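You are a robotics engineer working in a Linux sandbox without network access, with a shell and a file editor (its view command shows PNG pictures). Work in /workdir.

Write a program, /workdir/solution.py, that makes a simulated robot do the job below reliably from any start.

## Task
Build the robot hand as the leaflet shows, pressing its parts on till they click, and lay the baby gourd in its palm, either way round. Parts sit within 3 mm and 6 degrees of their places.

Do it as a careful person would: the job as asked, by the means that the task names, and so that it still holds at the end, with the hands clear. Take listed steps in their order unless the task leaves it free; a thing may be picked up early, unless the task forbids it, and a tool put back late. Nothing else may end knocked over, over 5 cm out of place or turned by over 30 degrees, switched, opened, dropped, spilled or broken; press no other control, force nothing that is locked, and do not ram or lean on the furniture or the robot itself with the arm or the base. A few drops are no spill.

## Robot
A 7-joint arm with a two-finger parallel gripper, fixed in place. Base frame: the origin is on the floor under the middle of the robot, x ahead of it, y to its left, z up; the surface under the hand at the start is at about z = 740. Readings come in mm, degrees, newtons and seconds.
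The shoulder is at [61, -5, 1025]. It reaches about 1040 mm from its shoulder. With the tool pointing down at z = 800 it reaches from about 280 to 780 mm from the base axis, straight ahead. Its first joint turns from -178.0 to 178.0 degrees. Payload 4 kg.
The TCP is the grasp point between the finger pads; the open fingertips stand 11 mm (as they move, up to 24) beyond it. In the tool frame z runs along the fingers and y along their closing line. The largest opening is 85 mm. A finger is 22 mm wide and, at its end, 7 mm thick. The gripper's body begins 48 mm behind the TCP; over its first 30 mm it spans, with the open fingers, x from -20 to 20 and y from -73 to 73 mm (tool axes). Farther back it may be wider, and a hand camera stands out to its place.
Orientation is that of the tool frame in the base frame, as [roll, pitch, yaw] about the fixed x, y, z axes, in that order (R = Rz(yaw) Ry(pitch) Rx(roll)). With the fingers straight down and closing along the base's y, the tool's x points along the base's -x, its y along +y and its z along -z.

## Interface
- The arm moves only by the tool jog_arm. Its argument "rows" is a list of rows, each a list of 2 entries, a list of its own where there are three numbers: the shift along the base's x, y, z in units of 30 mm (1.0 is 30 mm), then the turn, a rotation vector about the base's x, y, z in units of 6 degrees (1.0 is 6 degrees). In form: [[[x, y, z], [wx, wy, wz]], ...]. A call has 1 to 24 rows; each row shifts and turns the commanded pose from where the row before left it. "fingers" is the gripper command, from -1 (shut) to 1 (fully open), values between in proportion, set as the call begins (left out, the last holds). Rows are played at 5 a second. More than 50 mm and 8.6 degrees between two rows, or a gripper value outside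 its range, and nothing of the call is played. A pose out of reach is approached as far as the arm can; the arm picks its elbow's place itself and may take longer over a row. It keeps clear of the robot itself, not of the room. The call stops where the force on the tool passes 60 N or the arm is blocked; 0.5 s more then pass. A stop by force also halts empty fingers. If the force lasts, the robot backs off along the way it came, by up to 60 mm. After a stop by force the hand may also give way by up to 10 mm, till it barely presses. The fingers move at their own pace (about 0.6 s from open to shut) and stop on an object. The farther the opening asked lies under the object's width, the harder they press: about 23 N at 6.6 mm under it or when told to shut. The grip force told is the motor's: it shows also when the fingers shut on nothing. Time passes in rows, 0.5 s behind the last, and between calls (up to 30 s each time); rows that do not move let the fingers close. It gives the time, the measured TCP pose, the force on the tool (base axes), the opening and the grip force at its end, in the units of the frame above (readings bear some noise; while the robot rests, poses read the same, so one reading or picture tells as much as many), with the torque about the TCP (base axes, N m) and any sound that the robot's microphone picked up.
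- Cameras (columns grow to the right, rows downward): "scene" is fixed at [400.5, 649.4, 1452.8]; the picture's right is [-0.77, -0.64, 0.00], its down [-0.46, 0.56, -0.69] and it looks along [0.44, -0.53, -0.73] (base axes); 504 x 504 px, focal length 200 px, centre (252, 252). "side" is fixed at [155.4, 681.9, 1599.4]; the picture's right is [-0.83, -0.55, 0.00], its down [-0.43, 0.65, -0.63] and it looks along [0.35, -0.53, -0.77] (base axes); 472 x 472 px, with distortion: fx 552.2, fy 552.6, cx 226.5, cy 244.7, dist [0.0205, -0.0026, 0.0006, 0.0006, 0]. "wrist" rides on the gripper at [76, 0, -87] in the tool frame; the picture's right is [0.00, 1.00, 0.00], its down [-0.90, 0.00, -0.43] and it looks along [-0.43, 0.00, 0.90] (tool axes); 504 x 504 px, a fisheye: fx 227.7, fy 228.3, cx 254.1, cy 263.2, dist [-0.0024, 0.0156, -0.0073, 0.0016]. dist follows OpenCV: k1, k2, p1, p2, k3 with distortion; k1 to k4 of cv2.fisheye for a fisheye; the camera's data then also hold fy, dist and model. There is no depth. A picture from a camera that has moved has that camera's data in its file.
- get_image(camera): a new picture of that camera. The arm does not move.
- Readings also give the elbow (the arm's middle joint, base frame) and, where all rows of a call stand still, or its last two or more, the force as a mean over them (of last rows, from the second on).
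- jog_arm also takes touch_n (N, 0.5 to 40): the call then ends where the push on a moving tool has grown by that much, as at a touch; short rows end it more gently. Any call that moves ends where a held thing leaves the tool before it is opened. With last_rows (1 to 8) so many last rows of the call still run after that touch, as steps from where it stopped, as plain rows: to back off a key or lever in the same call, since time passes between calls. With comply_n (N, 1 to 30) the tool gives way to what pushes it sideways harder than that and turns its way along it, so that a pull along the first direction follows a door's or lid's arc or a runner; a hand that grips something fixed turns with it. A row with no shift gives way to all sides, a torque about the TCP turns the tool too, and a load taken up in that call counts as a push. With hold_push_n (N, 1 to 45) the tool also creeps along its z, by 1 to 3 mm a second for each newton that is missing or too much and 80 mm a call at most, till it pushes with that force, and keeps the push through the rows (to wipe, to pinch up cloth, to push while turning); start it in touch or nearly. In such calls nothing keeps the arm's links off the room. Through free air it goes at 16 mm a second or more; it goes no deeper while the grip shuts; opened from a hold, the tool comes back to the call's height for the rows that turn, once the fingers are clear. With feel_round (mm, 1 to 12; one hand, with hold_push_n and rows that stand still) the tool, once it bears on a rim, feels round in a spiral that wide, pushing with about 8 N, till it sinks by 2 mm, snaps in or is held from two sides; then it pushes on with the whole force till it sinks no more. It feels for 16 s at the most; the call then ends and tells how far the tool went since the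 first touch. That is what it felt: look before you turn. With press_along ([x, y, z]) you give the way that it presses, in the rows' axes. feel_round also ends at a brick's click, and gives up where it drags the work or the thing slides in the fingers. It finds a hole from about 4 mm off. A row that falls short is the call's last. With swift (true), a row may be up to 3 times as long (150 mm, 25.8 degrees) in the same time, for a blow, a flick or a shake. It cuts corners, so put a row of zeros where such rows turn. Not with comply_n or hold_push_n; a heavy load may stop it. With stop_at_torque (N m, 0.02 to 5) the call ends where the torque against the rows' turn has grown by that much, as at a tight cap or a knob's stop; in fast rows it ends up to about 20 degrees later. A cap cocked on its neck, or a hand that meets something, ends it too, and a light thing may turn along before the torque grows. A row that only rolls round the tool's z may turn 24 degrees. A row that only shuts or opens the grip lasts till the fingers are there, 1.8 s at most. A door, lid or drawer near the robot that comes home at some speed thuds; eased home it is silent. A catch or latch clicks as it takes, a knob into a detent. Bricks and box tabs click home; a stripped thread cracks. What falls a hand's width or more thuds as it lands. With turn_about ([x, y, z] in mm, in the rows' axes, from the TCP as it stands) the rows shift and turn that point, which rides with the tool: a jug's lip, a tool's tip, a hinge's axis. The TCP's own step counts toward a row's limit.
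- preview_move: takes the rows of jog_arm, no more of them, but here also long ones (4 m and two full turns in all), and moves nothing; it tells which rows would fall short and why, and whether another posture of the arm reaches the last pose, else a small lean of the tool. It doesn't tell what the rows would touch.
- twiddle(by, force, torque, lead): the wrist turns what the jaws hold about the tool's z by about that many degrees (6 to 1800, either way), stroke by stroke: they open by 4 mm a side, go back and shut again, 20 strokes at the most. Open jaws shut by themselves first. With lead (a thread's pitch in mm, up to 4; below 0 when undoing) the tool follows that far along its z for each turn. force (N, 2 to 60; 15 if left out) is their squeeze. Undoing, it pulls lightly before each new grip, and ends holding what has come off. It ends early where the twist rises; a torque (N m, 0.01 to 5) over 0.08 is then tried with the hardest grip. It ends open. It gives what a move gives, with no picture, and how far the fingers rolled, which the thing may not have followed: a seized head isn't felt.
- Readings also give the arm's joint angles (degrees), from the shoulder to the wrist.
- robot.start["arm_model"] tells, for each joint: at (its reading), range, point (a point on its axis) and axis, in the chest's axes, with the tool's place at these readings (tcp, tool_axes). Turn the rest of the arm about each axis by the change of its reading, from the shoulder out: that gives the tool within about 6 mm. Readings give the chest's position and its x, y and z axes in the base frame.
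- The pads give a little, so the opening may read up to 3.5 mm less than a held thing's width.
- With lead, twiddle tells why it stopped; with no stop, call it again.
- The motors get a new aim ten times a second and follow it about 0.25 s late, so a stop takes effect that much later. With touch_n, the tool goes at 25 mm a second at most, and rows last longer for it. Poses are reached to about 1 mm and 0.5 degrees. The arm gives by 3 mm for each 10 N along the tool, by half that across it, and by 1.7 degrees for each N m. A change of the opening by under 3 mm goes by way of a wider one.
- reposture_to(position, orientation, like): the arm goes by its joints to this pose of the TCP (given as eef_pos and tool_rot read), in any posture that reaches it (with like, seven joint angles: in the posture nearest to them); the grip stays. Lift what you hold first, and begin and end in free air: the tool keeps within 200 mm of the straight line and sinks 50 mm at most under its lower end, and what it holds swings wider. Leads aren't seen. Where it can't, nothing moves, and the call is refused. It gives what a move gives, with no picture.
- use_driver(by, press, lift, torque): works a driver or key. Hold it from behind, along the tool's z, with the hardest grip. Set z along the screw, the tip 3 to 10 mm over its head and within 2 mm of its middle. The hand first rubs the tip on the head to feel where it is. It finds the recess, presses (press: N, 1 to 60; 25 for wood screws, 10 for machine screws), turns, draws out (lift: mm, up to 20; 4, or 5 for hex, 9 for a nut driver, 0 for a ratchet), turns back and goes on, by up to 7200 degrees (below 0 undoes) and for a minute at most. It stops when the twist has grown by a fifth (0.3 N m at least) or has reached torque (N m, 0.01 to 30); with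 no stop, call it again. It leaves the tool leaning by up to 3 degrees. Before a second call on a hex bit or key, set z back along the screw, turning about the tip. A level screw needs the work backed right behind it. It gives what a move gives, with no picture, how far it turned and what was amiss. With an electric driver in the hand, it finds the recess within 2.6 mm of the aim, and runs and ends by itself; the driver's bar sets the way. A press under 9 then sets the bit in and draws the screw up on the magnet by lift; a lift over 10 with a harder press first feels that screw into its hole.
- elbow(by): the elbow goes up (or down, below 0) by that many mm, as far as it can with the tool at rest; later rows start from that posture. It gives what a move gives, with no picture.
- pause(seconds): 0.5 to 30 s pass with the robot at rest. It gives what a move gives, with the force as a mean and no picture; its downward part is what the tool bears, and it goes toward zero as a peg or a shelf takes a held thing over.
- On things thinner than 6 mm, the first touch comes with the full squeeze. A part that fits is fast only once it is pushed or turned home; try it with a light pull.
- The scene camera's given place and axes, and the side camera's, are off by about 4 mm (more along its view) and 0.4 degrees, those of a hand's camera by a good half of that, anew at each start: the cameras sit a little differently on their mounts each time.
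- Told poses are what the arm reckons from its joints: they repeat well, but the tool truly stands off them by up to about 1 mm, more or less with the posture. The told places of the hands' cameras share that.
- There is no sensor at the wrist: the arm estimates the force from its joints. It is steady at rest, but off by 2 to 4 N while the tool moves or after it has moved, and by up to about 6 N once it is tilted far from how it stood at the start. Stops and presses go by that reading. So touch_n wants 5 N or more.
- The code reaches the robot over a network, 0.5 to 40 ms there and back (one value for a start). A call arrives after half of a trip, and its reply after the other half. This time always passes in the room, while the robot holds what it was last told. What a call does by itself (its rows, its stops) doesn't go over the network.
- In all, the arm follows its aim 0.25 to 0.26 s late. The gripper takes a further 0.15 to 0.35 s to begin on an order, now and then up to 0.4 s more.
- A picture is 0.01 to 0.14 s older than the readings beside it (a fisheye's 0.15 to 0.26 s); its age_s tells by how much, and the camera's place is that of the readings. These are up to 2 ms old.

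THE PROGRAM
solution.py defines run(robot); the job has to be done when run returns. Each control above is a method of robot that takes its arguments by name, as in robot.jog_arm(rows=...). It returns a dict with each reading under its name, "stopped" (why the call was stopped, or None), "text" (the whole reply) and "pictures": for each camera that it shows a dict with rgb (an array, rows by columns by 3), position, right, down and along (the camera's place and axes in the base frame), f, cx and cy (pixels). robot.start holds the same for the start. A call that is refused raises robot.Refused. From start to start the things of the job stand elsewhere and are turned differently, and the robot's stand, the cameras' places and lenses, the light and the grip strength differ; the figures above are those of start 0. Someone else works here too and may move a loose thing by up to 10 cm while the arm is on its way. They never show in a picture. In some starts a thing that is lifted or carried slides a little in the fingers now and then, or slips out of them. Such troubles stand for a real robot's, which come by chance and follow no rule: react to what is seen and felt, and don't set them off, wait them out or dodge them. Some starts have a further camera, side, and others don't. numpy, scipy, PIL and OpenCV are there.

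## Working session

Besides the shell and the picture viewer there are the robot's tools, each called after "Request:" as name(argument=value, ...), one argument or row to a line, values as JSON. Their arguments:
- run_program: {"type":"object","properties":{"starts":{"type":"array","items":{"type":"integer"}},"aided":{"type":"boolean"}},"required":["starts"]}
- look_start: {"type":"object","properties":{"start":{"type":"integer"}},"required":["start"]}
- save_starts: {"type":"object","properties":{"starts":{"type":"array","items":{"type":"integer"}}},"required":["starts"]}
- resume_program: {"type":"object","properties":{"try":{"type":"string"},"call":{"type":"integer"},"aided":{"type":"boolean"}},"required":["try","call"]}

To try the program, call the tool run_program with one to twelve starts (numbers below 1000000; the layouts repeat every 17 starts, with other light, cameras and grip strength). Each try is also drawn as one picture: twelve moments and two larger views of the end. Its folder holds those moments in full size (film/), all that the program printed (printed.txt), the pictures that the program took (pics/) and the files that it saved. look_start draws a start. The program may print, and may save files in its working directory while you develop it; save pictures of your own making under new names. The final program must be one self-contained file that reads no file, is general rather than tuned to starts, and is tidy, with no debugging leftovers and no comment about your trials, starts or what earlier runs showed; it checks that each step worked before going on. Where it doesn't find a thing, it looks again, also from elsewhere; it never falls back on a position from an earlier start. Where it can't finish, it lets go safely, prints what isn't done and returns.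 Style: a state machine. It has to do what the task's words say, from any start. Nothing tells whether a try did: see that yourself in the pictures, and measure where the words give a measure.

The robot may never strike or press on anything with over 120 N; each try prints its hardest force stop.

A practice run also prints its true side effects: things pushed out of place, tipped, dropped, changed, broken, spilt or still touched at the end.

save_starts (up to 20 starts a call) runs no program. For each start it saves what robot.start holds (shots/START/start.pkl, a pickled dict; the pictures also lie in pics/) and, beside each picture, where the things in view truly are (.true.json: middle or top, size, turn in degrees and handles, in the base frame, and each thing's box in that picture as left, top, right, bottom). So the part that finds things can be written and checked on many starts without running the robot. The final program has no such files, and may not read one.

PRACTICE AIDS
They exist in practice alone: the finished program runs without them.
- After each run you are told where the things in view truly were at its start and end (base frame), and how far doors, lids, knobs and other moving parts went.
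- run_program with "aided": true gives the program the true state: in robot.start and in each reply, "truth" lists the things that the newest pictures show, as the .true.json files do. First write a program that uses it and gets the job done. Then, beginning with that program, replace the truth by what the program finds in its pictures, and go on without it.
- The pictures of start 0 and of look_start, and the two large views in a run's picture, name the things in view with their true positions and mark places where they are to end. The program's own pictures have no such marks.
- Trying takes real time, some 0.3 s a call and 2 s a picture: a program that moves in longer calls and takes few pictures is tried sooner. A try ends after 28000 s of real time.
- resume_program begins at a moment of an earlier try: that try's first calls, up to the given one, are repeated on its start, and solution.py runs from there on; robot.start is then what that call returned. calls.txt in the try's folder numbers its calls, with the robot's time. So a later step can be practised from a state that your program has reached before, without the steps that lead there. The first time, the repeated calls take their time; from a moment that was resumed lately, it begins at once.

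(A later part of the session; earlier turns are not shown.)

```bash
cd /workdir && cat src/60_recognise.py src/70_reach.py
```

```text
# ---------------------------------------------------------------------------
# Telling what lies at a spot, and how
# ---------------------------------------------------------------------------

# How much each colour class in a picture speaks for a surface. Metal that faces sideways mirrors the table.
LIKENESS = {
    #          table  wood black  grey light orange green
    "black":  (-1.0, -1.0, 1.0, 0.5, -0.3, -0.3, -0.3),
    "grey":   (-1.0, -1.0, 0.5, 1.0, 0.4, -0.3, -0.5),
    "pale":   (-1.0, -0.5, -0.3, 0.8, 1.0, -0.5, -0.5),
    "metal":  (-1.0, -0.8, -0.3, 0.3, 1.0, -0.3, -0.3),
    "mirror": (0.0, 0.0, -0.3, 0.3, 0.7, -0.3, 0.0),
    "orange": (-1.0, -1.0, -0.5, -0.5, -0.5, 1.2, -0.5),
    "green":  (-1.0, -1.0, -0.3, -0.3, -0.3, -0.5, 1.0),
    "paper":  (-9.0, -3.0, 1.0, 1.0, 1.0, 1.0, 1.0),
}
SURFACES = list(LIKENESS)


@lru_cache(maxsize=None)
def skin_of(shape, stride):
    """Every so many points of a shape's faces, with their areas and the numbers of their surfaces."""
    surfaces = np.array([SURFACES.index(colour) for colour in shape.skin_colours[::stride]])
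    return np.float32(shape.skin[::stride]), np.float32(shape.skin_areas[::stride] * stride), surfaces


def cast(points, eye, level):
    """Where the sight lines through the points meet a level plane."""
    return eye + (points - eye) * (eye[2] - level) / np.maximum(eye[2] - points[..., 2:], 20)


def unexplained(view, grid, level, room, known):
    """The colour classes on a level plane; blank where known things show, or the floor."""
    telling = grid.footprint(cast(np.insert(room.table.corners, 2, TABLE_Z, axis=1), view.eye, level))
    for thing in known:
        telling &= ~grid.footprint(cast(thing.corners, view.eye, level), 15 if thing.kind is LEAFLET else 1.5)
    return view.classes(grid.points(level)) * telling[..., None]


class Spot:
    """What some views show round a place, besides the known things."""

    def __init__(self, views, centre, half, cell, room, known):
        self.views, self.level, self.grid = views, centre[2], Grid(centre, half, cell)
        likeness = np.float32(list(LIKENESS.values()))
        self.evidence = [(likeness @ unexplained(view, self.grid, self.level, room, known).reshape(-1, 7).T).ravel()
                         for view in views]

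    def scores(self, shape, poses, steps=((0, 0),), stride=1):
        """The area that bears out the shape less that against it, for each pose and shift in cells."""
        skin, areas, surfaces = skin_of(shape, stride)
        poses = np.float32(poses)
        points = skin @ poses[:, :3, :3].transpose(0, 2, 1) + poses[:, None, :3, 3]
        areas = areas @ poses[:, :3, :3].transpose(0, 2, 1)
        mirrors = (surfaces == SURFACES.index("metal")) & (unit(areas)[..., 2] < 0.6)
        layers = np.where(mirrors, SURFACES.index("mirror"), surfaces) * self.grid.size ** 2
        offsets = np.array(steps) @ (1, self.grid.size)
        total = np.zeros((len(poses), len(offsets)))
        for view, evidence in zip(self.views, self.evidence):
            sight = np.float32(view.eye) - points
            facing = np.einsum("pni,pni->pn", sight, areas)
            pose_ids, point_ids = np.nonzero(facing > 0)
            drop = np.maximum(sight[pose_ids, point_ids, 2], 20)
            weights = facing[pose_ids, point_ids] * (view.eye[2] - self.level) ** 2 / drop ** 3
            cells = self.grid.cells(cast(points[pose_ids, point_ids], view.eye, self.level))
            weights *= ((cells >= 0) & (cells < self.grid.size)).all(1)
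            index = layers[pose_ids, point_ids] + cells @ (1, self.grid.size)
            for k, offset in enumerate(offsets):
                total[:, k] += np.bincount(pose_ids, weights * evidence.take(index + offset, mode="clip"), len(poses))
        return total / len(self.views)

    def best_poses(self, shape, poses, count, pitch=3, span=2):
        """The likeliest few of the poses, each shifted to where it fits best, with their scores."""
        steps = pitch * np.array(list(itertools.product(range(-span, span + 1), repeat=2)))
        scores = self.scores(shape, poses, steps, stride=3)
        best = []
        for i in np.argsort(-scores.max(1)):
            if all(np.sum(poses[i][:3, :3] * pose[:3, :3]) < 2.6 for _, pose in best):
                best.append((scores[i].max(), shift(self.grid.cell * steps[scores[i].argmax()], 0) @ poses[i]))
            if len(best) == count:
                break
        return best


def resting_poses(kind, place, room):
    """Ways in which a part may lie at a place: on any of its faces, or leaning on a plank's edge."""
    downhill = room.downhill(place, kind.shape.radius)
    leans = [np.eye(4)]
    if downhill is not None:
        leans += [turn(np.cross(UP, downhill) * rise / kind.shape.radius) for rise in (280, 560)]
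    return [room.lowered(kind.shape, shift(place[:2], 0) @ lean @ yawed(yaw) @ rest @ shift(-kind.shape.centre))
            for lean in leans for rest in kind.rests for yaw in range(0, 180 if kind.reversible else 360, 15)]


def edge_support(views, shape, pose):
    """The length of the shape's edges that the views bear out and its whole length, in mm a view."""
    matches = [EdgeMatch(view, shape, pose, 0.8) for view in views]
    scales = [np.linalg.norm(pose[:3, 3] - view.eye) / view.focal[0] for view in views]
    return np.mean([(m.support() * scale, m.lengths.sum() * scale) for m, scale in zip(matches, scales)], 0)


def merit(spot, shape, pose):
    borne, whole = edge_support(spot.views, shape, pose)
    return spot.scores(shape, [pose])[0, 0] + 3.0 * (borne - 0.3 * whole)


def levelled(shape, pose):
    """The pose stood upright about the shape's centre."""
    return frame(pose[:3, 1] * (1, 1, 0), UP, apply(pose, shape.centre)) @ shift(-shape.centre)


def fit_resting(views, kind, guess, room):
    """Fits a part from a guess. Gives its pose, and a penalty if it could hardly rest like that."""
    shape = kind.shape
    pose = fit_edges(views, shape, guess, (3, 2, 1.5), FLAT_STEPS)
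    pose = fit_edges(views, shape, pose, (1.5, 1.2, 1, 0.8))
    if kind is GOURD:
        return frame(np.cross(UP, pose[:3, 0]), pose[:3, 2], pose[:3, 3]), 0.0
    if tilt_of(pose) < (30 if room.is_even(apply(pose, shape.edge_points)) else 3):
        return fit_edges(views, shape, room.lowered(shape, levelled(shape, pose)), (1.5, 1, 0.8), FLAT_STEPS), 0.0
    hovering = abs(room.lowered(shape, pose)[2, 3] - pose[2, 3])
    return pose, 20 * max(0, hovering - 2) + 5 * max(0, angle_between(pose[2, :3], guess[2, :3]) - 7)


def recognise(spot, seeds, room):
    """The thing that best explains a spot. The seeds give a place for each kind to be tried."""
    guesses = [(score, kind, pose) for kind, place in seeds.items()
               for score, pose in spot.best_poses(kind.shape, resting_poses(kind, place, room), 8)]
    guesses.sort(key=lambda guess: -guess[0])
    fits = []
    for _, kind, guess in guesses[:20]:
        pose, penalty = fit_resting(spot.views, kind, guess, room)
        fits.append((merit(spot, kind.shape, pose) - penalty, kind, pose))
    fits.sort(key=lambda fit: fit[0])
    thing = Thing(*fits[-1][1:], {kind: value for value, kind, _ in fits})
    thing.fits = fits
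    return thing


def views_of_place(views, place, count=5):
    """The nearest views that show all round a place."""
    rim = place + np.insert(22 * ring(8), 2, 0, axis=1)
    return sorted((view for view in views if view.shows(rim).all()),
                  key=lambda view: np.linalg.norm(view.eye - place))[:count]


def filled_cells(views, grid, room):
    """The cells of a grid in which nearly all views agree that something unknown stands."""
    filled = np.zeros((grid.size, grid.size), bool)
    for level in TABLE_Z + np.array([8, 16, 25, 34]):
        seen = foreign = 0
        for view in views:
            classes = unexplained(view, grid, level, room, room.things)
            nearness = (300 / np.linalg.norm(grid.points(level) - view.eye, axis=-1)) ** 2
            seen, foreign = seen + classes.sum(-1) * nearness, foreign + classes[..., BLACK:].sum(-1) * nearness
        filled |= foreign > 0.7 * seen + 0.15
    for thing in room.things:
        filled &= ~grid.footprint(thing.corners, 4)
    return filled & (room.table.outside(grid.points(0)) < -6)


def find_parts(views, grid, room):
    """The things that the views show on the table within a grid, besides those that the room knows."""
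    filled = filled_cells(views, grid, room)
    found = []
    while (regions := grid.regions(filled, 12)) and len(found) < 40:
        region = regions[0]
        area = len(region) * grid.cell ** 2
        seeds = {kind: densest(region, kind.shape.radius) for kind in KINDS
                 if kind in FINGER + THUMB or area > 0.6 * kind.shape.radius ** 2}
        centre = np.append(np.mean(list(seeds.values()), 0), TABLE_Z + 20)
        near = views_of_place(views, centre)
        filled &= ~grid.footprint(seeds[FINGER[0]][None], 14)
        if len(near) < 2:
            continue
        half = max(np.linalg.norm(place - centre[:2]) + kind.shape.radius for kind, place in seeds.items()) + 25
        thing = recognise(Spot(near, centre, half, 1.0, room, room.things + found), seeds, room)
        thing.views = near
        if thing.merits[thing.kind] > 200:
            found.append(thing)
            filled &= ~grid.footprint(thing.corners, 8)
    return found


def presence(view, thing, room):
    """How well one view bears out a loose thing where it is believed to be: about 1 at best, below 0 if not at all."""
    shape = thing.kind.shape
    others = [other for other in (room.stand, room.leaflet, *room.mounted) if other is not thing]
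    spot = Spot([view], thing.centre, 1.6 * shape.radius, 1.5, room, others)
    score = spot.scores(shape, [thing.pose])[0, 0]
    spot.evidence = [abs(evidence) for evidence in spot.evidence]
    return score / (spot.scores(shape, [thing.pose])[0, 0] + 20)


def update_room(views, grid, room):
    """Forgets the loose things that the views show to be gone, and adds those that are new."""
    def is_gone(thing):
        near = views_of_place(views, thing.centre, 3)
        return len(near) > 1 and np.mean([presence(view, thing, room) for view in near]) < -0.1

    room.loose = [thing for thing in room.loose if not is_gone(thing)]
    found = find_parts(views, grid, room)
    room.loose += found
    return found


def densest(places, radius):
    """The middle of the thickest cluster, of about that radius, among the places."""
    some = places[::len(places) // 150 + 1]
    near = np.linalg.norm(some[:, None] - places, axis=2) < radius
    return places[near[near.sum(1).argmax()]].mean(0)


def map_table(views, room):
    """Finds the table, its planks, the leaflet and the stand in views from high up."""
    grid = Grid((450, 0), 1150, 4.0)
    classes = blended_classes(views, grid.points(PLANK_Z - 3))
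    tables = grid.regions(classes[..., TABLE] + classes[..., WOOD] > 0.6, 20)
    if not tables:
        return
    room.table = Outline(tables[0])
    inside = room.table.outside(grid.points(0)) < -8
    room.planks = [find_plank(views, places) for places in grid.regions(inside & (classes[..., WOOD] > 0.5), 16)
                   if len(places) > 1000]
    dark = classes[..., BLACK] + classes[..., GREY]
    smooth = lambda share: cv2.blur(share * inside, (15, 15))
    for places in grid.regions(smooth(classes[..., LIGHT]) > 0.4, 80)[:1]:
        room.leaflet = find_leaflet(views, places, room)
    for places in grid.regions(smooth(dark * ~grid.footprint(room.leaflet.corners)) > 0.7, 60)[:1]:
        room.stand = find_stand(views, places.mean(0), room)


def find_plank(views, places):
    centre, (width, height), angle = cv2.minAreaRect(np.float32(places))
    pose = shift(centre, PLANK_Z) @ yawed(angle + 90 * (height > width))
    pose = fit_edges(views, PLANK_TOP, pose, (16, 12, 8, 5, 3, 3), FLAT_STEPS)
    return Outline(apply(pose, PLANK_TOP.corners)[:, :2])


def find_leaflet(views, places, room):
    shape, centre = LEAFLET.shape, np.append(places.mean(0), TABLE_Z)
    spot = Spot(views, centre, 600, 4.0, room, [])
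    poses = [shift(centre) @ yawed(bearing(centre) + yaw) @ shift(-120, 0, 0) for yaw in range(-60, 61, 3)]
    pose = spot.best_poses(shape, poses, 1, pitch=4, span=9)[0][1]
    pose = spot.best_poses(shape, [pose @ yawed(yaw) for yaw in range(-6, 7)], 1, pitch=1, span=6)[0][1]
    return Thing(LEAFLET, fit_edges(views, shape, pose, (12, 8, 5, 3), FLAT_STEPS))


def find_stand(views, place, room):
    shape = STAND.shape
    spot = Spot(views, np.append(place, TABLE_Z + 30), 200, 2.0, room, [])
    guesses = spot.best_poses(shape, [shift(place, TABLE_Z) @ yawed(yaw) for yaw in range(0, 360, 6)], 4, 2, 7)
    poses = [fit_edges(views, shape, pose, (8, 6, 4, 3, 2), FLAT_STEPS) for _, pose in guesses]
    return Thing(STAND, max(poses, key=lambda pose: edge_support(views, shape, pose)[0]))


def calibrate(views, pose):
    """The wrist camera's mount and the stand's pose that together fit views of it from all round."""
    mount, drift = CAMERA_MOUNT, np.zeros(9)
    stiffness = np.array([0.1, 0.1, 0.1, 3, 3, 3, 300, 300, 300])
    for reach in (4, 3, 2, 1.5, 1, 0.8, 0.8):
        pivot = pose[:3, 3]
        normal, pull = np.diag(stiffness), -stiffness * drift
        for view in views:
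            view.remount(mount)
            match = EdgeMatch(view, STAND.shape, pose, reach)
            to_base = np.kron(np.eye(2), view.tool[:3, :3])
            rows = np.hstack([match.jacobian(pivot) @ FLAT_STEPS, -match.jacobian(view.eye) @ to_base])
            normal = normal + rows.T * match.weights() @ rows
            pull = pull + rows.T * match.weights() @ match.offsets
        step = np.linalg.solve(normal, pull)
        drift[3:] += step[3:]
        pose, mount = nudged(pose, FLAT_STEPS @ step[:3], pivot), nudged(mount, step[3:], mount[:3, 3])
    return mount, pose


# ---------------------------------------------------------------------------
# What the arm can reach, and ways between tool poses
# ---------------------------------------------------------------------------

SHOULDER = np.array([60.0, 0.0, 1025.0])
UPPER_ARM, FOREARM, WRIST_TO_TCP = 421.0, 314.4, 309.5
SHORTEST_SPAN, LONGEST_SPAN = 248.0, 724.0
FINGERS_DOWN = frame([0, -1, 0], -UP)


def wrist_of(pose):
    return apply(pose, [0, 0, -WRIST_TO_TCP]) - SHOULDER


def wrist_angles(pose):
    """With the elbow up: the wrist's bend downward, its whole bend, and the last joint's angle."""
    wrist = wrist_of(pose)
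    span, outward = np.linalg.norm(wrist), unit(wrist * (1, 1, 0))
    corner = np.arccos(np.clip((span ** 2 + FOREARM ** 2 - UPPER_ARM ** 2) / (2 * span * FOREARM), -1, 1))
    pitch = np.arcsin(wrist[2] / span) - corner
    forearm = np.cos(pitch) * outward + np.sin(pitch) * UP
    left = np.array([-outward[1], outward[0], 0])
    hinge = np.cross(forearm, pose[:3, 2])
    downward = np.degrees(np.arctan2(hinge @ left, forearm @ pose[:3, 2]))
    hinge = hinge + 0.1 * left
    spin = np.degrees(np.arctan2(hinge @ pose[:3, 0], -hinge @ pose[:3, 1]))
    return downward, angle_between(forearm, pose[:3, 2]), spin


def strain(pose):
    """How awkward a tool pose is for the arm: 0 at ease, infinite out of reach."""
    span = np.linalg.norm(wrist_of(pose))
    if not SHORTEST_SPAN < span < LONGEST_SPAN:
        return np.inf
    downward, bend, spin = wrist_angles(pose)
    if downward < 3 or bend > 112 or abs(spin) > 172:
        return np.inf
    return (max(0, span - 690) / 30 + max(0, 25 - bend) / 15 + max(0, bend - 100) / 12
            + max(0, abs(spin) - 110) / 50)


def drawn_in(pose):
    """The pose, moved toward the shoulder as far as it takes to be within the arm's length."""
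    wrist = wrist_of(pose)
    excess = np.hypot(*wrist[:2]) - np.sqrt(max(0, (LONGEST_SPAN - 1) ** 2 - wrist[2] ** 2))
    return shift(-max(0, excess) * unit(wrist[:2]), 0) @ pose


def from_polar(azimuth, radius, height, twist=0.0, lean_x=0.0, lean_y=0.0):
    return (shift(SHOULDER[:2], 0) @ yawed(azimuth) @ shift(radius, 0, height)
            @ turn(lean_x, lean_y, 0) @ yawed(twist) @ FINGERS_DOWN)


def to_polar(pose, spin):
    """Numbers that can be blended without winding the last joint, now at spin, past its stop."""
    offset = pose[:3, 3] - SHOULDER
    local = yawed(-bearing(offset)) @ pose @ inverse(FINGERS_DOWN)
    quaternion = Rotation.from_matrix(local[:3, :3]).as_quat()
    twist = spin + wrap(2 * np.degrees(np.arctan2(quaternion[2], quaternion[3])) - spin)
    lean = turn_between(yawed(twist), local)
    return np.array([bearing(offset), np.hypot(*offset[:2]), pose[2, 3], twist, *lean[:2]])


def route(start, spin, goal, is_clear):
    """Poses from start to goal that swing round the shoulder, raised till all are clear."""
    a, b = to_polar(start, spin), to_polar(goal, wrist_angles(goal)[2])
    change = b - a
    arc = np.radians(abs(change[0])) * max(a[1], b[1])
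    turning = np.hypot(change[0] + change[3], np.hypot(*change[4:]))
    count = 2 + int(max(np.linalg.norm([arc, *change[1:3]]) / 38, turning / 7.5))
    stations = np.linspace(a, b, count)
    progress = np.linspace(0, 1, count)
    inner = np.max([a[1] - 0.6 * arc * progress, b[1] - 0.6 * arc * (1 - progress), np.full(count, 560)], 0)
    stations[:, 1] = np.minimum(stations[:, 1], inner)
    poses, unchecked = np.zeros((count, 4, 4)), np.ones(count, bool)
    for _ in range(40):
        blocked = np.zeros(count, bool)
        for i in np.flatnonzero(unchecked):
            poses[i] = drawn_in(from_polar(*stations[i]))
            blocked[i] = not is_clear(poses[i])
        if not blocked.any():
            break
        heights = stations[:, 2] + 10 * ndimage.binary_dilation(blocked)
        heights = np.minimum(np.maximum.accumulate(heights), np.maximum.accumulate(heights[::-1])[::-1])
        unchecked, stations[:, 2] = heights > stations[:, 2], heights
    return [*poses, goal]
```

```bash
cd /workdir && cat src/72_arm.py src/75_plan.py
```

```text
# ---------------------------------------------------------------------------
# Driving the arm
# ---------------------------------------------------------------------------

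ROW_SHIFT, ROW_TURN, ROWS_PER_CALL = 30.0, 6.0, 24
STILL = [[0.0, 0.0, 0.0], [0.0, 0.0, 0.0]]
HIGH_Z = 1130.0


class Setback(Exception):
    """A step did not go as planned."""


class Arm:
    def __init__(self, robot):
        self.robot, self.reading = robot, robot.start
        self.mount = CAMERA_MOUNT

    @property
    def pose(self):
        pose = shift(self.reading["eef_pos"])
        pose[:3, :3] = Rotation.from_euler("xyz", self.reading["tool_rot"], degrees=True).as_matrix()
        return pose

    @property
    def opening(self):
        return float(np.clip(self.reading["grip_width"], 0, FULL_OPENING))

    @property
    def force(self):
        return np.array(self.reading["ft_force"], float)

    @property
    def spin(self):
        return self.reading["joint angles"][6]

    def jog(self, rows, opening=None, **options):
        """Plays the rows; tells whether they ran to their end."""
        if opening is not None:
            options["fingers"] = float(np.clip(2 * opening / FULL_OPENING - 1, -1, 1))
        for first in range(0, len(rows), ROWS_PER_CALL):
            self.reading = self.robot.jog_arm(rows=rows[first:first + ROWS_PER_CALL], **options)
            if self.reading["stopped"]:
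                return False
        return True

    def follow(self, poses, speed=230.0, rest=0, **options):
        """Goes through the poses on straight lines (mm a second), then rests for so many rows."""
        rows = []
        for a, b in zip([self.pose, *poses], poses):
            step, rotation = b[:3, 3] - a[:3, 3], turn_between(a, b)
            count = int(np.ceil(max(np.linalg.norm(step) * 5 / speed, np.linalg.norm(rotation) / 8.5) - 1e-4))
            rows += [[(step / count / ROW_SHIFT).tolist(), (rotation / count / ROW_TURN).tolist()]
                     for _ in range(count)]
        return self.jog(rows + [STILL] * rest, **options)

    def settle(self, pose):
        """Creeps up to a nearby pose till the readings agree with it."""
        for _ in range(3):
            distance, angle = gap(self.pose, pose)
            if distance < 0.6 and angle < 0.6:
                break
            self.follow([pose], rest=2)

    def set_fingers(self, opening):
        self.jog([STILL] * 5, opening)

    def heard(self, sound):
        return any(line.startswith("heard") and sound in line for line in self.reading["text"].splitlines())

    def rise_to_ready(self):
        """Goes high above the table and takes the elbow-up posture that the plans count on."""
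        pose = self.pose
        self.follow([drawn_in(shift(0, 0, HIGH_Z - pose[2, 3]) @ pose)])
        azimuth = bearing(pose[:3, 3] - SHOULDER)
        ready = from_polar(azimuth, 430, HIGH_Z)
        self.reading = self.robot.reposture_to(
            position=ready[:3, 3].tolist(),
            orientation=Rotation.from_matrix(ready[:3, :3]).as_euler("xyz", degrees=True).tolist(),
            like=[float(azimuth), 18, 0, 72, 0, 90, 0])

    def look(self):
        """A wrist picture; the arm has to be at rest."""
        picture = self.robot.get_image(camera="wrist")["pictures"]["wrist"]
        return View(picture, self.pose, self.opening, self.mount)


# ---------------------------------------------------------------------------
# Choosing how to take a part and where to put it
# ---------------------------------------------------------------------------

STEEPEST_TILT = 56.0
HOVER = 50.0
GOURD_SWERVE = 2.0

Hold = namedtuple("Hold", "grip tool cost")          # tool: the tool's pose in the part's frame
Grasp = namedtuple("Grasp", "hold tool opening cost")  # tool: where the fingers shut, in the base frame
Plan = namedtuple("Plan", "grasp target final")      # target: the part's pose when it is let go


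@lru_cache(maxsize=None)
def holds_of(kind):
    holds = []
    for grip in kind.grips:
        across = -UP if abs(grip.axis[2]) < 0.9 else (1, 0, 0)
        for side, pitch, depth in itertools.product((1, -1), range(0, 360, 10), grip.depths):
            tool = (frame(side * np.array(grip.axis), across, grip.point) @ turn(0, pitch, 0)
                    @ shift(0, 0, depth - tip_reach(grip.width)))
            holds.append(Hold(grip, tool, grip.cost + 0.25 * (grip.depths[0] - depth)))
    return holds


def tool_cost(tool):
    if -tool[2, 2] < np.cos(np.radians(STEEPEST_TILT)):
        return np.inf
    return strain(tool) + (angle_between(tool[:3, 2], -UP) / 35) ** 2


def backed_off(tool, distance):
    """The tool moved upward, as steeply as it can go without either finger nearing what is between them."""
    return shift(distance * unit(UP - tool[:3, 1] * tool[2, 1])) @ tool


def room_for_fingers(room, tool, opening, besides):
    """The gripper's least clearance on its way down to a pose; below 0 if it would touch the ground."""
    points = gripper_points(round(opening))
    if room.height_over_ground(apply(tool, points)) < 1.5:
        return -1.0
    least = 12.0
    for distance in (0, 15, 30, HOVER):
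        least = room.clearance(apply(backed_off(tool, distance), points), besides, least)
        if least < 0:
            break
    return least


def grasp_with(room, thing, hold, tool):
    """The best opening with which the fingers get round a thing at this tool pose, if any."""
    shape, width = thing.kind.shape, hold.grip.width
    if (shape.distance(apply(hold.tool, gripper_points(round(width + 4))), 2) < 0.8
            or room.height_over_ground(apply(tool, gripper_points(round(width)))) < 1.5):
        return None
    options = []
    for opening in {min(width + extra, FULL_OPENING) for extra in (8, 14, 22, 30)}:
        own = shape.distance(apply(inverse(thing.pose) @ tool, gripper_points(round(opening))), 6)
        if own > 0.8:
            sideways = (opening - width) / 2 if gap(tool, thing.pose @ hold.tool)[1] < 1 else own
            options.append((min(sideways, 7, room_for_fingers(room, tool, opening, thing)), -opening))
    slack, opening = max(options, default=(0, 0))
    return Grasp(hold, tool, -opening, hold.cost + tool_cost(tool) + 0.4 * (7 - slack)) if slack > 1.5 else None


def grasps_of(room, thing):
    """Tool poses that would take a thing, cheapest first. Askew ones turn it as the fingers shut."""
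    options = []
    for hold in holds_of(thing.kind):
        square = thing.pose @ hold.tool
        if square[2, 2] > -0.3:
            continue
        skews = [angle * UP for angle in (0, -14, 14, -28, 28)] + [angle * square[:3, 0] for angle in (-14, 14)]
        for skew in skews:
            tool = nudged(square, np.hstack([0, 0, 0, skew]), apply(thing.pose, hold.grip.point))
            cost = hold.cost + tool_cost(tool) + np.linalg.norm(skew) / 5
            if cost < np.inf:
                options.append((cost, hold, tool))
    return sorted(options, key=lambda option: option[0])


def mountings(room, kind, seat):
    """The holds in which a part can be brought to its seat, each with its cost and the part's pose there."""
    options = []
    for target in [seat, seat @ yawed(180)] if kind.reversible or kind is GOURD else [seat]:
        for hold in holds_of(kind):
            tool = target @ hold.tool
            tilt = angle_between(tool[:3, 2], -UP)
            if hold.grip.cost or hold.cost > 1 or tilt > (42 if kind is GOURD else 22) or tool_cost(tool) == np.inf:
                continue
            points = apply(tool, gripper_points(round(hold.grip.width + 6)))
            slack = room.clearance(points, next((thing for thing in room.mounted if thing.kind is PAD), None), 6)
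            if slack > 2:
                options.append((hold.cost + tool_cost(tool) - 0.3 * slack, hold, target, tilt))
    least_tilt = min((option[3] for option in options), default=0)
    return [option[:3] for option in options if option[3] < least_tilt + 6]


def free_spots(room, thing, count=5):
    """Open, even places within easy reach."""
    spots = Grid(SHOULDER, 640, 20.0).points(TABLE_Z).reshape(-1, 3)
    radius = np.linalg.norm((spots - SHOULDER)[:, :2], axis=1)
    size = thing.kind.shape.radius
    usable = (abs(radius - 500) < 140) & (room.table.outside(spots) < -size - 40)
    for plank in room.planks:
        usable &= (plank.outside(spots) > size + 15) | (plank.outside(spots) < -min(size + 55, 95))
    spots, radius = spots[usable], radius[usable]
    space = np.min([Outline(other.corners[:, :2]).outside(spots) for other in room.things if other is not thing], 0)
    detour = sum(np.linalg.norm(spots - end.centre, axis=1) for end in (thing, room.stand))
    cost = detour / 400 + abs(radius - 520) / 100 + np.maximum(0, size + 70 - space) / 12
    chosen = []
    for spot in spots[np.argsort(cost)]:
        if len(chosen) < count and all(np.linalg.norm(spot - other) > 70 for other in chosen):
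            chosen.append(spot)
    return chosen


def berths(room, thing, rest, onward_holds):
    """Poses in which a thing could be set down and taken up again in one of the holds, with their costs."""
    shape, found = thing.kind.shape, []
    for rank, spot in enumerate(free_spots(room, thing)):
        for yaw in range(0, 360, 20):
            pose = room.lowered(shape, shift(spot) @ yawed(yaw) @ rest @ shift(-shape.centre))
            onward = min((tool_cost(pose @ hold.tool) for hold in onward_holds), default=0)
            if onward < np.inf and room.clearance(apply(pose, shape.skin), thing) > 15:
                found.append((onward + 0.4 * rank, pose))
    return found


def best_berth(room, thing, hold, options):
    ranked = [(cost + tool_cost(pose @ hold.tool), pose) for cost, pose in options]
    for cost, pose in sorted(ranked, key=lambda option: option[0])[:12]:
        if cost < np.inf and room_for_fingers(room, pose @ hold.tool, release_opening(hold), thing) > 8:
            return cost, pose
    return np.inf, None


def release_opening(hold):
    return min(hold.grip.width + 20, FULL_OPENING)


def plan_mounting(room, thing, options):
    """A way to take a thing straight to its seat."""
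    plans = []
    for cost, hold, target in options:
        tool = thing.pose @ hold.tool
        if tool_cost(tool) < np.inf and (grasp := grasp_with(room, thing, hold, tool)):
            plans.append((cost + grasp.cost, Plan(grasp, target, True)))
    return min(plans, key=lambda plan: plan[0])[1] if plans else None


def plan_fetching(room, thing, onward_holds, avoid=()):
    """A way to stand a thing upright in the open, or else to lay it there as it lies."""
    options = [option for option in grasps_of(room, thing)
               if not any(gap(option[2], tool)[0] < 20 and gap(option[2], tool)[1] < 25 for tool in avoid)]
    as_it_lies = max(thing.kind.rests, key=lambda rest: rest[2, :3] @ thing.pose[2, :3])
    for rest, holds in ((np.eye(4), onward_holds), (np.eye(4), ()), (as_it_lies, ())):
        places = berths(room, thing, rest, holds)
        best_cost, best = np.inf, None
        for cost, hold, tool in options:
            if cost > best_cost - 1:
                break
            if (rest @ hold.tool)[2, 2] < -0.55 and (grasp := grasp_with(room, thing, hold, tool)):
                berth_cost, berth = best_berth(room, thing, hold, places)
                total = berth_cost + max(cost, grasp.cost)
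                if total < best_cost:
                    best_cost, best = total, Plan(grasp, berth, False)
        if best:
            return best
    return None
```

```bash
cd /workdir && cat src/80_job.py dev/tail.py dev/mk.sh dev/lib.py dev/t14.py
```

```text
# ---------------------------------------------------------------------------
# The job, as a state machine: each state is a method that returns the next one
# ---------------------------------------------------------------------------

TRAVEL_Z = TABLE_Z + 65.0


class Hopeless(Exception):
    """The job can't be finished."""


class Builder:
    def __init__(self, robot):
        self.arm, self.room = Arm(robot), Room()
        self.steps = assembly_order()   # what is still to be mounted, next first
        self.tries = Counter()          # how often each thing has been tried for the present step
        self.sample_view = None         # shows what the open gripper hides
        self.place = None               # where to look next
        self.part = None                # the thing being fetched
        self.views = []                 # the close views of it
        self.plan = None
        self.held = None                # the part's pose in the tool frame
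        self.failed_grasps = []

    def run(self):
        state = self.overview
        try:
            while state:
                try:
                    state = state()
                except (Setback, self.arm.robot.Refused) as trouble:
                    print(f"Setback: {trouble}")
                    self.count("recovering from setbacks", 12)
                    state = self.recover
        except Hopeless as reason:
            self.give_up(reason)

    # -- helpers ------------------------------------------------------------

    @property
    def wanted(self):
        return self.steps[0][0]

    @property
    def seat(self):
        return self.room.stand.pose @ self.steps[0][1]

    def count(self, activity, limit):
        self.tries[activity] += 1
        if self.tries[activity] > limit:
            raise Hopeless(f"{activity} took too many tries")
        return self.tries[activity]

    def is_clear(self, pose, opening):
        points = gripper_points(round(opening))
        if self.held is not None:
            points = np.vstack([points, apply(self.held, self.part.kind.shape.skin)])
        points = apply(pose, points)
        return points[:, 2].min() > TRAVEL_Z and self.room.clearance(points) > 20

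    def travel(self, goal, opening=None):
        """Goes to a pose through free air and comes to rest; empty fingers take the opening on the way."""
        arm = self.arm
        widest = max(arm.opening, opening or 0)
        path = route(arm.pose, arm.spin, goal, lambda pose: self.is_clear(pose, widest))
        if not arm.follow(path, rest=2, opening=opening):
            raise Setback(arm.reading["stopped"])
        distance, angle = gap(arm.pose, goal)
        if distance > 6 or angle > 4:
            raise Setback("the arm fell short of its goal")

    def look_at(self, target, offset, radius):
        """A wrist view of all within a radius of the target, from as near to target + offset as can be."""
        eye, options = target + offset, []
        rim = target + np.insert(radius * ring(8), 2, 0, axis=1)
        for twist, lean, rise in itertools.product(range(-150, 151, 30), (0, 20, 40), (0, 30, 70, 140, 240)):
            pose = from_polar(bearing(eye - SHOULDER), 0, 0, twist, 0, -lean)
            pose = drawn_in(shift(eye + rise * UP - apply(pose, self.arm.mount[:3, 3])) @ pose)
            hidden = 1 - self.sample_view.shows(apply(self.sample_view.tool @ inverse(pose), rim)).mean()
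            miss = np.linalg.norm(apply(pose, self.arm.mount[:3, 3]) - eye)
            options.append((strain(pose) + 12 * hidden + miss / 20 + lean / 30 + abs(twist - self.arm.spin) / 60, pose))
        for cost, pose in sorted(options, key=lambda option: option[0]):
            if cost < np.inf and self.is_clear(pose, FULL_OPENING):
                self.travel(pose, FULL_OPENING)
                return self.arm.look()
        raise Setback("there is no room to look from")

    def look_round(self, target, radius, phase=0.0):
        """Three views of a target from all round it."""
        offsets = [apply(yawed(bearing(target - SHOULDER) + phase + angle), (85, 0, 135 + radius))
                   for angle in (60, 180, 300)]
        offsets.sort(key=lambda offset: np.linalg.norm(target + offset - (self.arm.pose @ self.arm.mount)[:3, 3]))
        return [self.look_at(target, offset, radius) for offset in offsets]

    def look_from(self, pose):
        while not self.is_clear(pose := drawn_in(pose), FULL_OPENING):
            pose = shift(20 * UP) @ pose
        self.travel(pose, FULL_OPENING)
        return self.arm.look()

    def is_holding(self):
        return abs(self.arm.opening - self.plan.grasp.hold.grip.width) < 5

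    def let_go(self, opening, rise=HOVER):
        self.arm.set_fingers(opening)
        self.held = None
        self.arm.follow([drawn_in(backed_off(self.arm.pose, distance)) for distance in (0.6 * rise, rise)],
                        speed=70, rest=2)

    # -- states: finding things ----------------------------------------------

    def overview(self):
        """Finds the table and the large things on it from high up."""
        attempt = self.count("finding the stand and the leaflet", 3)
        self.arm.rise_to_ready()
        azimuths = np.linspace(-60, 60, 3 + attempt) * (1 if self.arm.pose[1, 3] < 0 else -1)
        views = [self.look_from(from_polar(azimuth, 440 + 30 * attempt, HIGH_Z, 0, 0, -15)) for azimuth in azimuths]
        self.sample_view, self.views = views[-1], views
        map_table(views, self.room)
        return self.calibrate if self.room.stand and self.room.leaflet else self.overview

    def calibrate(self):
        """Measures the stand's pose, and with it how the wrist camera sits on its mount."""
        room, offset = self.room, self.room.stand.centre - SHOULDER
        views = [self.look_from(from_polar(bearing(offset), np.hypot(*offset[:2]), z, twist) @ shift(-55, 0, 0))
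                 for twist, z in ((135, 930), (45, 860), (-45, 930), (-135, 860))]
        self.arm.mount, pose = calibrate(views, room.stand.pose)
        borne, whole = edge_support(views, STAND.shape, pose)
        if borne < 0.45 * whole:
            return self.overview
        for view in self.views:
            view.remount(self.arm.mount)
        map_table(self.views, room)
        room.stand = Thing(STAND, pose)
        return self.survey

    def survey(self):
        """Looks over the whole table, from other places each time, and lists the loose parts anew."""
        attempt = self.count(f"looking for the {self.wanted.name}", 3) - 1
        views = []
        for radius, lean in ((330, 0), (500, 0), (660, 10)):
            pitch = np.degrees(220 / (radius + 76))
            poses = [from_polar(azimuth, radius - 25 * attempt, 900 + 25 * attempt, 0, 0, -lean * (1 + attempt))
                     for azimuth in np.arange(-115 + 0.4 * pitch * attempt, 115, pitch)]
            poses = [pose for pose in poses if self.room.table.outside((pose @ self.arm.mount)[:3, 3]) < 50]
            if self.arm.pose[1, 3] > 0:
                poses.reverse()
            views += [self.look_from(pose) for pose in poses]
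        self.room.planks = [find_plank(views, plank.corners) for plank in self.room.planks]
        self.room.loose = []
        update_room(views, Grid(SHOULDER + (300, 0, 0), 950, 4.0), self.room)
        return self.choose

    def may_be_wanted(self, thing):
        """Whether a thing taken for another kind, of which there are too many, may be the one wanted."""
        found = sum(other.kind is thing.kind for other in self.room.loose)
        needed = sum(kind is thing.kind for kind, _ in self.steps)
        return found > needed and not (thing.inspected and thing.upright)

    def choose(self):
        """Picks the part for the next step of the leaflet."""
        if not self.steps:
            return self.finish
        loose = self.room.loose
        candidates = [thing for thing in loose if thing.kind is self.wanted] or list(filter(self.may_be_wanted, loose))
        if not candidates:
            return self.survey
        self.part = min(candidates, key=lambda thing: (thing.merits[thing.kind] - thing.merits.get(self.wanted, 0),
                                                       not thing.upright,
                                                       np.linalg.norm(thing.centre - self.seat[:3, 3])))
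        return self.inspect

    def inspect(self):
        """Looks closely at the chosen part and at what lies round it."""
        attempt = self.count(f"inspecting the {self.wanted.name}", 14) - 1
        room, place = self.room, self.part.centre
        self.views = self.look_round(place, self.part.kind.shape.radius, 40 * attempt)
        room.loose = [thing for thing in room.loose if thing is not self.part]
        found = update_room(self.views, Grid(place, 190, 4.0), room)
        self.part = min(found, key=lambda thing: np.linalg.norm(thing.centre - place), default=None)
        if (self.part is None or np.linalg.norm(self.part.centre - place) > 30
                or min(presence(view, self.part, room) for view in self.views) < -0.1):
            return self.choose
        self.part.inspected = True
        return self.make_plan if self.part.kind is self.wanted or self.may_be_wanted(self.part) else self.choose

    # -- states: moving a part -----------------------------------------------

    def make_plan(self):
        room, part = self.room, self.part
        options = mountings(room, part.kind, self.seat) if part.kind is self.wanted else []
        self.plan = ((part.upright and plan_mounting(room, part, options))
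                     or plan_fetching(room, part, [hold for _, hold, _ in options], self.failed_grasps))
        if not self.plan:
            raise Hopeless(f"the fingers can't get at the {part.kind.name}")
        return self.pick

    def pick(self):
        """Takes the part, after a last look that it is still there."""
        arm, room, part, grasp = self.arm, self.room, self.part, self.plan.grasp
        self.travel(drawn_in(backed_off(grasp.tool, HOVER)), grasp.opening)
        view = arm.look()
        pose, _ = fit_resting([*self.views, view], part.kind, part.pose, room)
        if presence(view, part, room) < 0.4 or gap(pose, part.pose)[0] > 3:
            return self.inspect
        tool, part.pose = pose @ inverse(part.pose) @ grasp.tool, pose
        if not arm.follow([drawn_in(backed_off(tool, 35)), tool], speed=25, rest=1, touch_n=9):
            self.failed_grasps.append(grasp.tool)
            raise Setback(f"the fingers met something on their way to the {part.kind.name}")
        arm.settle(tool)
        arm.set_fingers(0)
        if not self.is_holding():
            self.failed_grasps.append(grasp.tool)
            self.let_go(grasp.opening)
            return self.inspect
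        miss = inverse(arm.pose) @ tool
        self.held = (shift(miss[:3, 3] * (1, 0, 1)) @ turn(turn_between(np.eye(4), miss) * (0, 1, 0))
                     @ inverse(grasp.hold.tool))
        room.loose.remove(part)
        arm.follow([drawn_in(shift(35 * UP) @ arm.pose)], speed=80)
        if not self.is_holding():
            raise Setback(f"the {part.kind.name} slipped out")
        return self.present if self.plan.final else self.set_down

    def set_down(self):
        """Stands the held part on the table, to be taken anew from there."""
        tool = self.plan.target @ inverse(self.held)
        self.travel(shift(25 * UP) @ tool)
        self.arm.follow([tool], speed=20, touch_n=8)
        self.part.pose = self.arm.pose @ self.held
        self.room.loose.append(self.part)
        self.let_go(release_opening(self.plan.grasp.hold))
        return self.inspect

    def present(self):
        """Carries the part over its seat and looks how it sits in the fingers."""
        kind = self.part.kind
        self.travel(shift((kind.entry + 12) * UP) @ self.plan.target @ inverse(self.held))
        view = self.arm.look()
        return self.lay if kind is GOURD else self.press

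    def press(self):
        """Presses the part on till it clicks."""
        arm, kind = self.arm, self.part.kind
        tool = self.plan.target @ inverse(self.held)
        self.count(f"pressing on the {kind.name}", 6)
        arm.follow([shift(kind.entry * UP) @ tool], speed=25, rest=1, touch_n=9)
        arm.settle(shift(kind.entry * UP) @ tool)
        arm.jog([STILL] * 3, hold_push_n=14, feel_round=4, press_along=[0, 0, -1])
        proud = arm.pose[2, 3] - tool[2, 3]
        if proud < 3 and (arm.heard("snap") or not kind.clicks):
            self.let_go(self.plan.grasp.hold.grip.width + 12, 60)
            return self.verify
        arm.follow([shift((kind.entry + 12) * UP) @ tool], speed=40)
        return self.present

    def lay(self):
        """Lowers the gourd between the fingertips and the thumb, into the pad's hollow."""
        arm = self.arm
        tool = self.plan.target @ inverse(self.held)
        swerve = -GOURD_SWERVE * self.room.stand.pose[:3, 1]
        arm.settle(shift(swerve + GOURD.entry * UP) @ tool)
        arm.follow([shift(swerve + 15 * UP) @ tool, tool], speed=20, touch_n=7)
        self.let_go(arm.opening + 7, 80)
        return self.verify

    def verify(self):
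        """Looks whether the part is on its seat."""
        view = self.arm.look()
        self.room.mounted.append(Thing(self.part.kind, self.plan.target))
        self.steps.pop(0)
        self.tries.clear()
        self.failed_grasps = []
        return self.choose

    # -- states: trouble, and the end ----------------------------------------

    def recover(self):
        """Gets clear, and goes on with the part if it is still held, else looks where it went."""
        arm = self.arm
        arm.follow([drawn_in(shift(40 * UP) @ arm.pose)], speed=60, rest=3)
        if self.held is None:
            return self.choose if self.room.stand else self.overview
        if self.is_holding():
            return self.present if self.plan.final else self.set_down
        self.part.pose = self.room.lowered(self.part.kind.shape, arm.pose @ self.held)
        self.held = None
        return self.inspect

    def finish(self):
        self.look_round(self.room.stand.centre + 60 * UP, 80)
        return None

    def give_up(self, reason):
        print(f"Stopped: {reason}. Not done: {', '.join(kind.name for kind, _ in self.steps)}.")


def run(robot):
    Builder(robot).run()


# ---- development logging (not part of the final program)
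import pickle as _pk, time as _tm, traceback as _tb
_LOG=open('log.txt','w'); _REC=open('rec.pkl','wb'); _B=[None]; _N=[0]; _ST=['']; _T0=_tm.time(); _NC=[0]
np.set_printoptions(precision=1,suppress=True,linewidth=200)
def _log(*a): print(*a,file=_LOG,flush=True)
def _sn(k): return ''.join(w[0] for w in k.name.split()[:2])
def _th(t): return None if t is None else (t.kind.name,t.pose.copy(),{k.name:v for k,v in t.merits.items()})
class _Robot:
    def __init__(s,r): s.r=r; s.start=r.start; s.Refused=r.Refused
    def __getattr__(s,n):
        def call(**kw):
            l=getattr(s.r,n)(**kw); b=_B[0]; _NC[0]+=1
            if n=='get_image':
                p=dict(l['pictures'][kw['camera']]); p['rgb']=cv2.imencode('.png',p['rgb'],[cv2.IMWRITE_PNG_COMPRESSION,1])[1]; R=b.room
                _pk.dump(dict(n=_N[0],state=_ST[0],picture=p,tool=b.arm.pose,opening=b.arm.opening,mount=b.arm.mount,truth=l.get('truth'),part=_th(b.part),held=b.held,target=b.plan.target if b.plan else None,
                   stand=_th(R.stand),leaflet=_th(R.leaflet),loose=[_th(t) for t in R.loose],mounted=[_th(t) for t in R.mounted],table=R.table and R.table.corners,planks=[q.corners for q in R.planks]),_REC); _REC.flush()
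                _log(f'      #{_NC[0]} pic',_N[0]); _N[0]+=1
            elif 'eef_pos' in l:
                ex=[x[:90] for x in l['text'].split('\n') if x.split(':')[0] not in ('time','eef_pos','tool_rot','ft_force','wrist_torque','grip_width','grip_force','joint angles','elbow','chest position','chest axes',"joints allow a turn about the tool's z of",'mean force')]
                _log(f'      #{_NC[0]}',len(kw.get('rows',[])),{k:(round(v,2) if isinstance(v,float) else v) for k,v in kw.items() if k in('fingers','touch_n','hold_push_n')} or '',l['time'],l['eef_pos'],l['tool_rot'],'F',l['ft_force'],'w',l['grip_width'],'J',[round(j) for j in l['joint angles']],*ex)
            return l
        return call
def _wrap(n):
    f=getattr(Builder,n)
    def g(s):
        _B[0]=s; _ST[0]=n; _log(f'{n} [{len(s.steps)} left] t={s.arm.reading["time"]} real={_tm.time()-_T0:.0f} cpu={_tm.process_time():.0f}')
        r=f(s); p=s.part
        if n=='survey': _log('   ->',len(s.room.loose),[(_sn(t.kind),*t.centre[:2].round().astype(int).tolist(),round(tilt_of(t.pose))) for t in s.room.loose])
        if n=='inspect' and p: _log('   ->',p.kind.name,p.centre,'yaw',round(bearing(p.pose[:3,0]),1),'tilt',round(tilt_of(p.pose),1),[(_sn(k),int(m),round(gap(q,p.pose)[1])) for m,k,q in getattr(p,'fits',[])[::-1][:5]],'loose',len(s.room.loose))
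        if n=='make_plan' and s.plan: g_=s.plan.grasp; _log('   ->','FINAL' if s.plan.final else 'FETCH','axis',np.array(g_.hold.grip.axis),'holdcost',g_.hold.cost,'tilt',round(angle_between(g_.tool[:3,2],-UP)),'skew',round(gap(g_.tool,p.pose@g_.hold.tool)[1]),'open',g_.opening,'cost',round(g_.cost,1),'target',s.plan.target[:3,3],'tilt',round(angle_between((s.plan.target@g_.hold.tool)[:3,2],-UP)))
        return r
    setattr(Builder,n,g)
for _n in 'overview calibrate survey choose inspect make_plan pick set_down present press lay verify recover finish put_back search_stand review'.split():
    if hasattr(Builder,_n): _wrap(_n)
def run(robot):
    b=Builder(_Robot(robot))
    try: b.run()
    except Exception: _log(_tb.format_exc()); print(_tb.format_exc()[-700:])
    print('left',len(b.steps),'real',round(_tm.time()-_T0),'cpu',round(_tm.process_time()))
cd /workdir; cat src/*.py dev/tail.py > solution.py; python3 -c "
import importlib.util as u,time; t=time.time(); s=u.spec_from_file_location('s','solution.py'); m=u.module_from_spec(s); s.loader.exec_module(m); print('ok',round(time.time()-t,1))"; rm -rf __pycache__; date
import glob,pickle,json,time,sys
for _f in sorted(glob.glob('/workdir/src/*.py')): exec(compile(open(_f).read(),_f,'exec'))
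np.set_printoptions(precision=2,suppress=True,linewidth=170)
def posed(l):
    T=shift(l['eef_pos']); T[:3,:3]=Rotation.from_euler('xyz',l['tool_rot'],degrees=True).as_matrix(); return T
def grid(ims,w):
    ims=list(ims)
    while len(ims)%w: ims.append(np.zeros_like(ims[0]))
    return np.vstack([np.hstack(ims[i:i+w]) for i in range(0,len(ims),w)])
def overlay(view,centre,half,items=(),n=300,text=None,gamma=.6):
    c=view.project(np.array(centre,float)); r=half*view.focal[0]/np.linalg.norm(centre-view.eye); s=-n/2/r if view.fisheye else n/2/r
    M=np.array([[s,0,n/2-s*c[0]],[0,s,n/2-s*c[1]]])
    im=cv2.warpAffine(view.rgb[...,::-1],M,(n,n),flags=cv2.INTER_CUBIC); im=(255*(im/255.)**gamma).astype(np.uint8)
    for k,(shape,pose) in enumerate(items):
        i=shape.visible_edges(apply(inverse(pose),view.eye))
        for sg in (-.25,.25):
          for p in view.project(apply(pose,shape.edge_points[i]+sg*shape.edge_spans[i])):
            x,y=np.round(M@[*p,1]).astype(int)
            if 0<=x<n and 0<=y<n: im[y,x]=[(0,255,0),(0,0,255),(255,0,0)][k%3]
    if text: cv2.putText(im,text,(3,13),0,.42,(255,0,0),1,cv2.LINE_AA)
    return im
def load(s,run=None):
    f=sorted(glob.glob(f'/workdir/runs/{run or "01[012]"}_start{s}/out.pkl'))[-1]
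    return pickle.load(open(f,'rb'))
def views_of(d,name,mount=CAMERA_MOUNT): return [View(o['picture'],o['tool'],o['opening'],mount) for o in d['out'] if o['name'] in name.split()]
def truths(d):
    seen={}
    for o in d['out']:
        t=o['truth']; t=t['things'] if isinstance(t,dict) else t
        for x in t or []: seen[(x['name'],round(x['centre'][0]/4),round(x['centre'][1]/4))]=x
    return list(seen.values())
exec(open('/workdir/dev/lib.py').read())
import os
sn=lambda k:''.join(w[0] for w in k.name.split()[:2]); K={k.name:k for k in KINDS+[STAND,LEAFLET]}
for s in map(int,sys.argv[1:]):
    d=load(s); room=Room(); vs=views_of(d,'over'); map_table(vs,room)
    M,T=calibrate(views_of(d,'stand'),room.stand.pose); map_table(views_of(d,'over',M),room); room.stand.pose=T
    f=f'/workdir/dev/room{s}.pkl'
    if not os.path.exists(f): pickle.dump([(t.kind.name,t.pose) for t in find_parts(views_of(d,'over survey stand',M),Grid((450,0),900,4.),room)],open(f,'wb'))
    room.loose=[Thing(K[n],p) for n,p in pickle.load(open(f,'rb'))]; out=[]; tm=0
    for kind,seat in assembly_order():
        c=[t for t in room.loose if t.kind is kind]; seat=T@seat
        if c:
            p=min(c,key=lambda t:(not t.upright,np.linalg.norm(t.centre-seat[:3,3]))); t0=time.time()
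            o=mountings(room,kind,seat); plan=(p.upright and plan_mounting(room,p,o)) or plan_fetching(room,p,[h for _,h,_ in o]); tm=max(tm,time.time()-t0)
            r=np.hypot(*(p.centre-SHOULDER)[:2])
            if not plan or not o: out.append(f'{sn(kind)} NONE r{r:.0f} t{tilt_of(p.pose):.0f} o{len(o)}')
            elif not plan.final:
                g=plan.grasp; out.append(f'{sn(kind)} r{r:.0f} t{tilt_of(p.pose):.0f}>{tilt_of(plan.target):.0f} ax{np.argmax(np.abs(g.hold.grip.axis))} hc{g.hold.cost} {angle_between(g.tool[:3,2],-UP):.0f}/{angle_between((plan.target@g.hold.tool)[:3,2],-UP):.0f} sk{gap(g.tool,p.pose@g.hold.tool)[1]:.0f}')
            room.loose.remove(p)
        room.mounted.append(Thing(kind,seat))
    print(s,round(tm,1),' | '.join(out))
```

```bash
cd /workdir && ls runs | tail -20; ls start0/pics; ls dev
```

```text
002_start0
003_start0
004_start0
005_start0
006_start0
007_start0
008_start0
010_start4
010_start9
011_start1
011_start10
011_start11
011_start12
011_start13
011_start16
011_start3
011_start5
011_start6
011_start7
011_start8
000_scene.json
000_scene.png
000_side.json
000_side.png
000_wrist.json
000_wrist.png
ba0.py
base.py
cal0.npy
collect.py
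dims.py
exp1.py
exphead.py
lib.py
mk.sh
mount0.npy
room1.pkl
room10.pkl
room11.pkl
room12.pkl
room13.pkl
room16.pkl
room3.pkl
room4.pkl
room5.pkl
room6.pkl
room7.pkl
room8.pkl
room9.pkl
t1.py
t10.py
t11.py
t12.py
t13.py
t14.py
t2.py
t3.py
t4.py
t5.py
t6.py
t7.py
t8.py
t9.py
tail.py
vw.py
```

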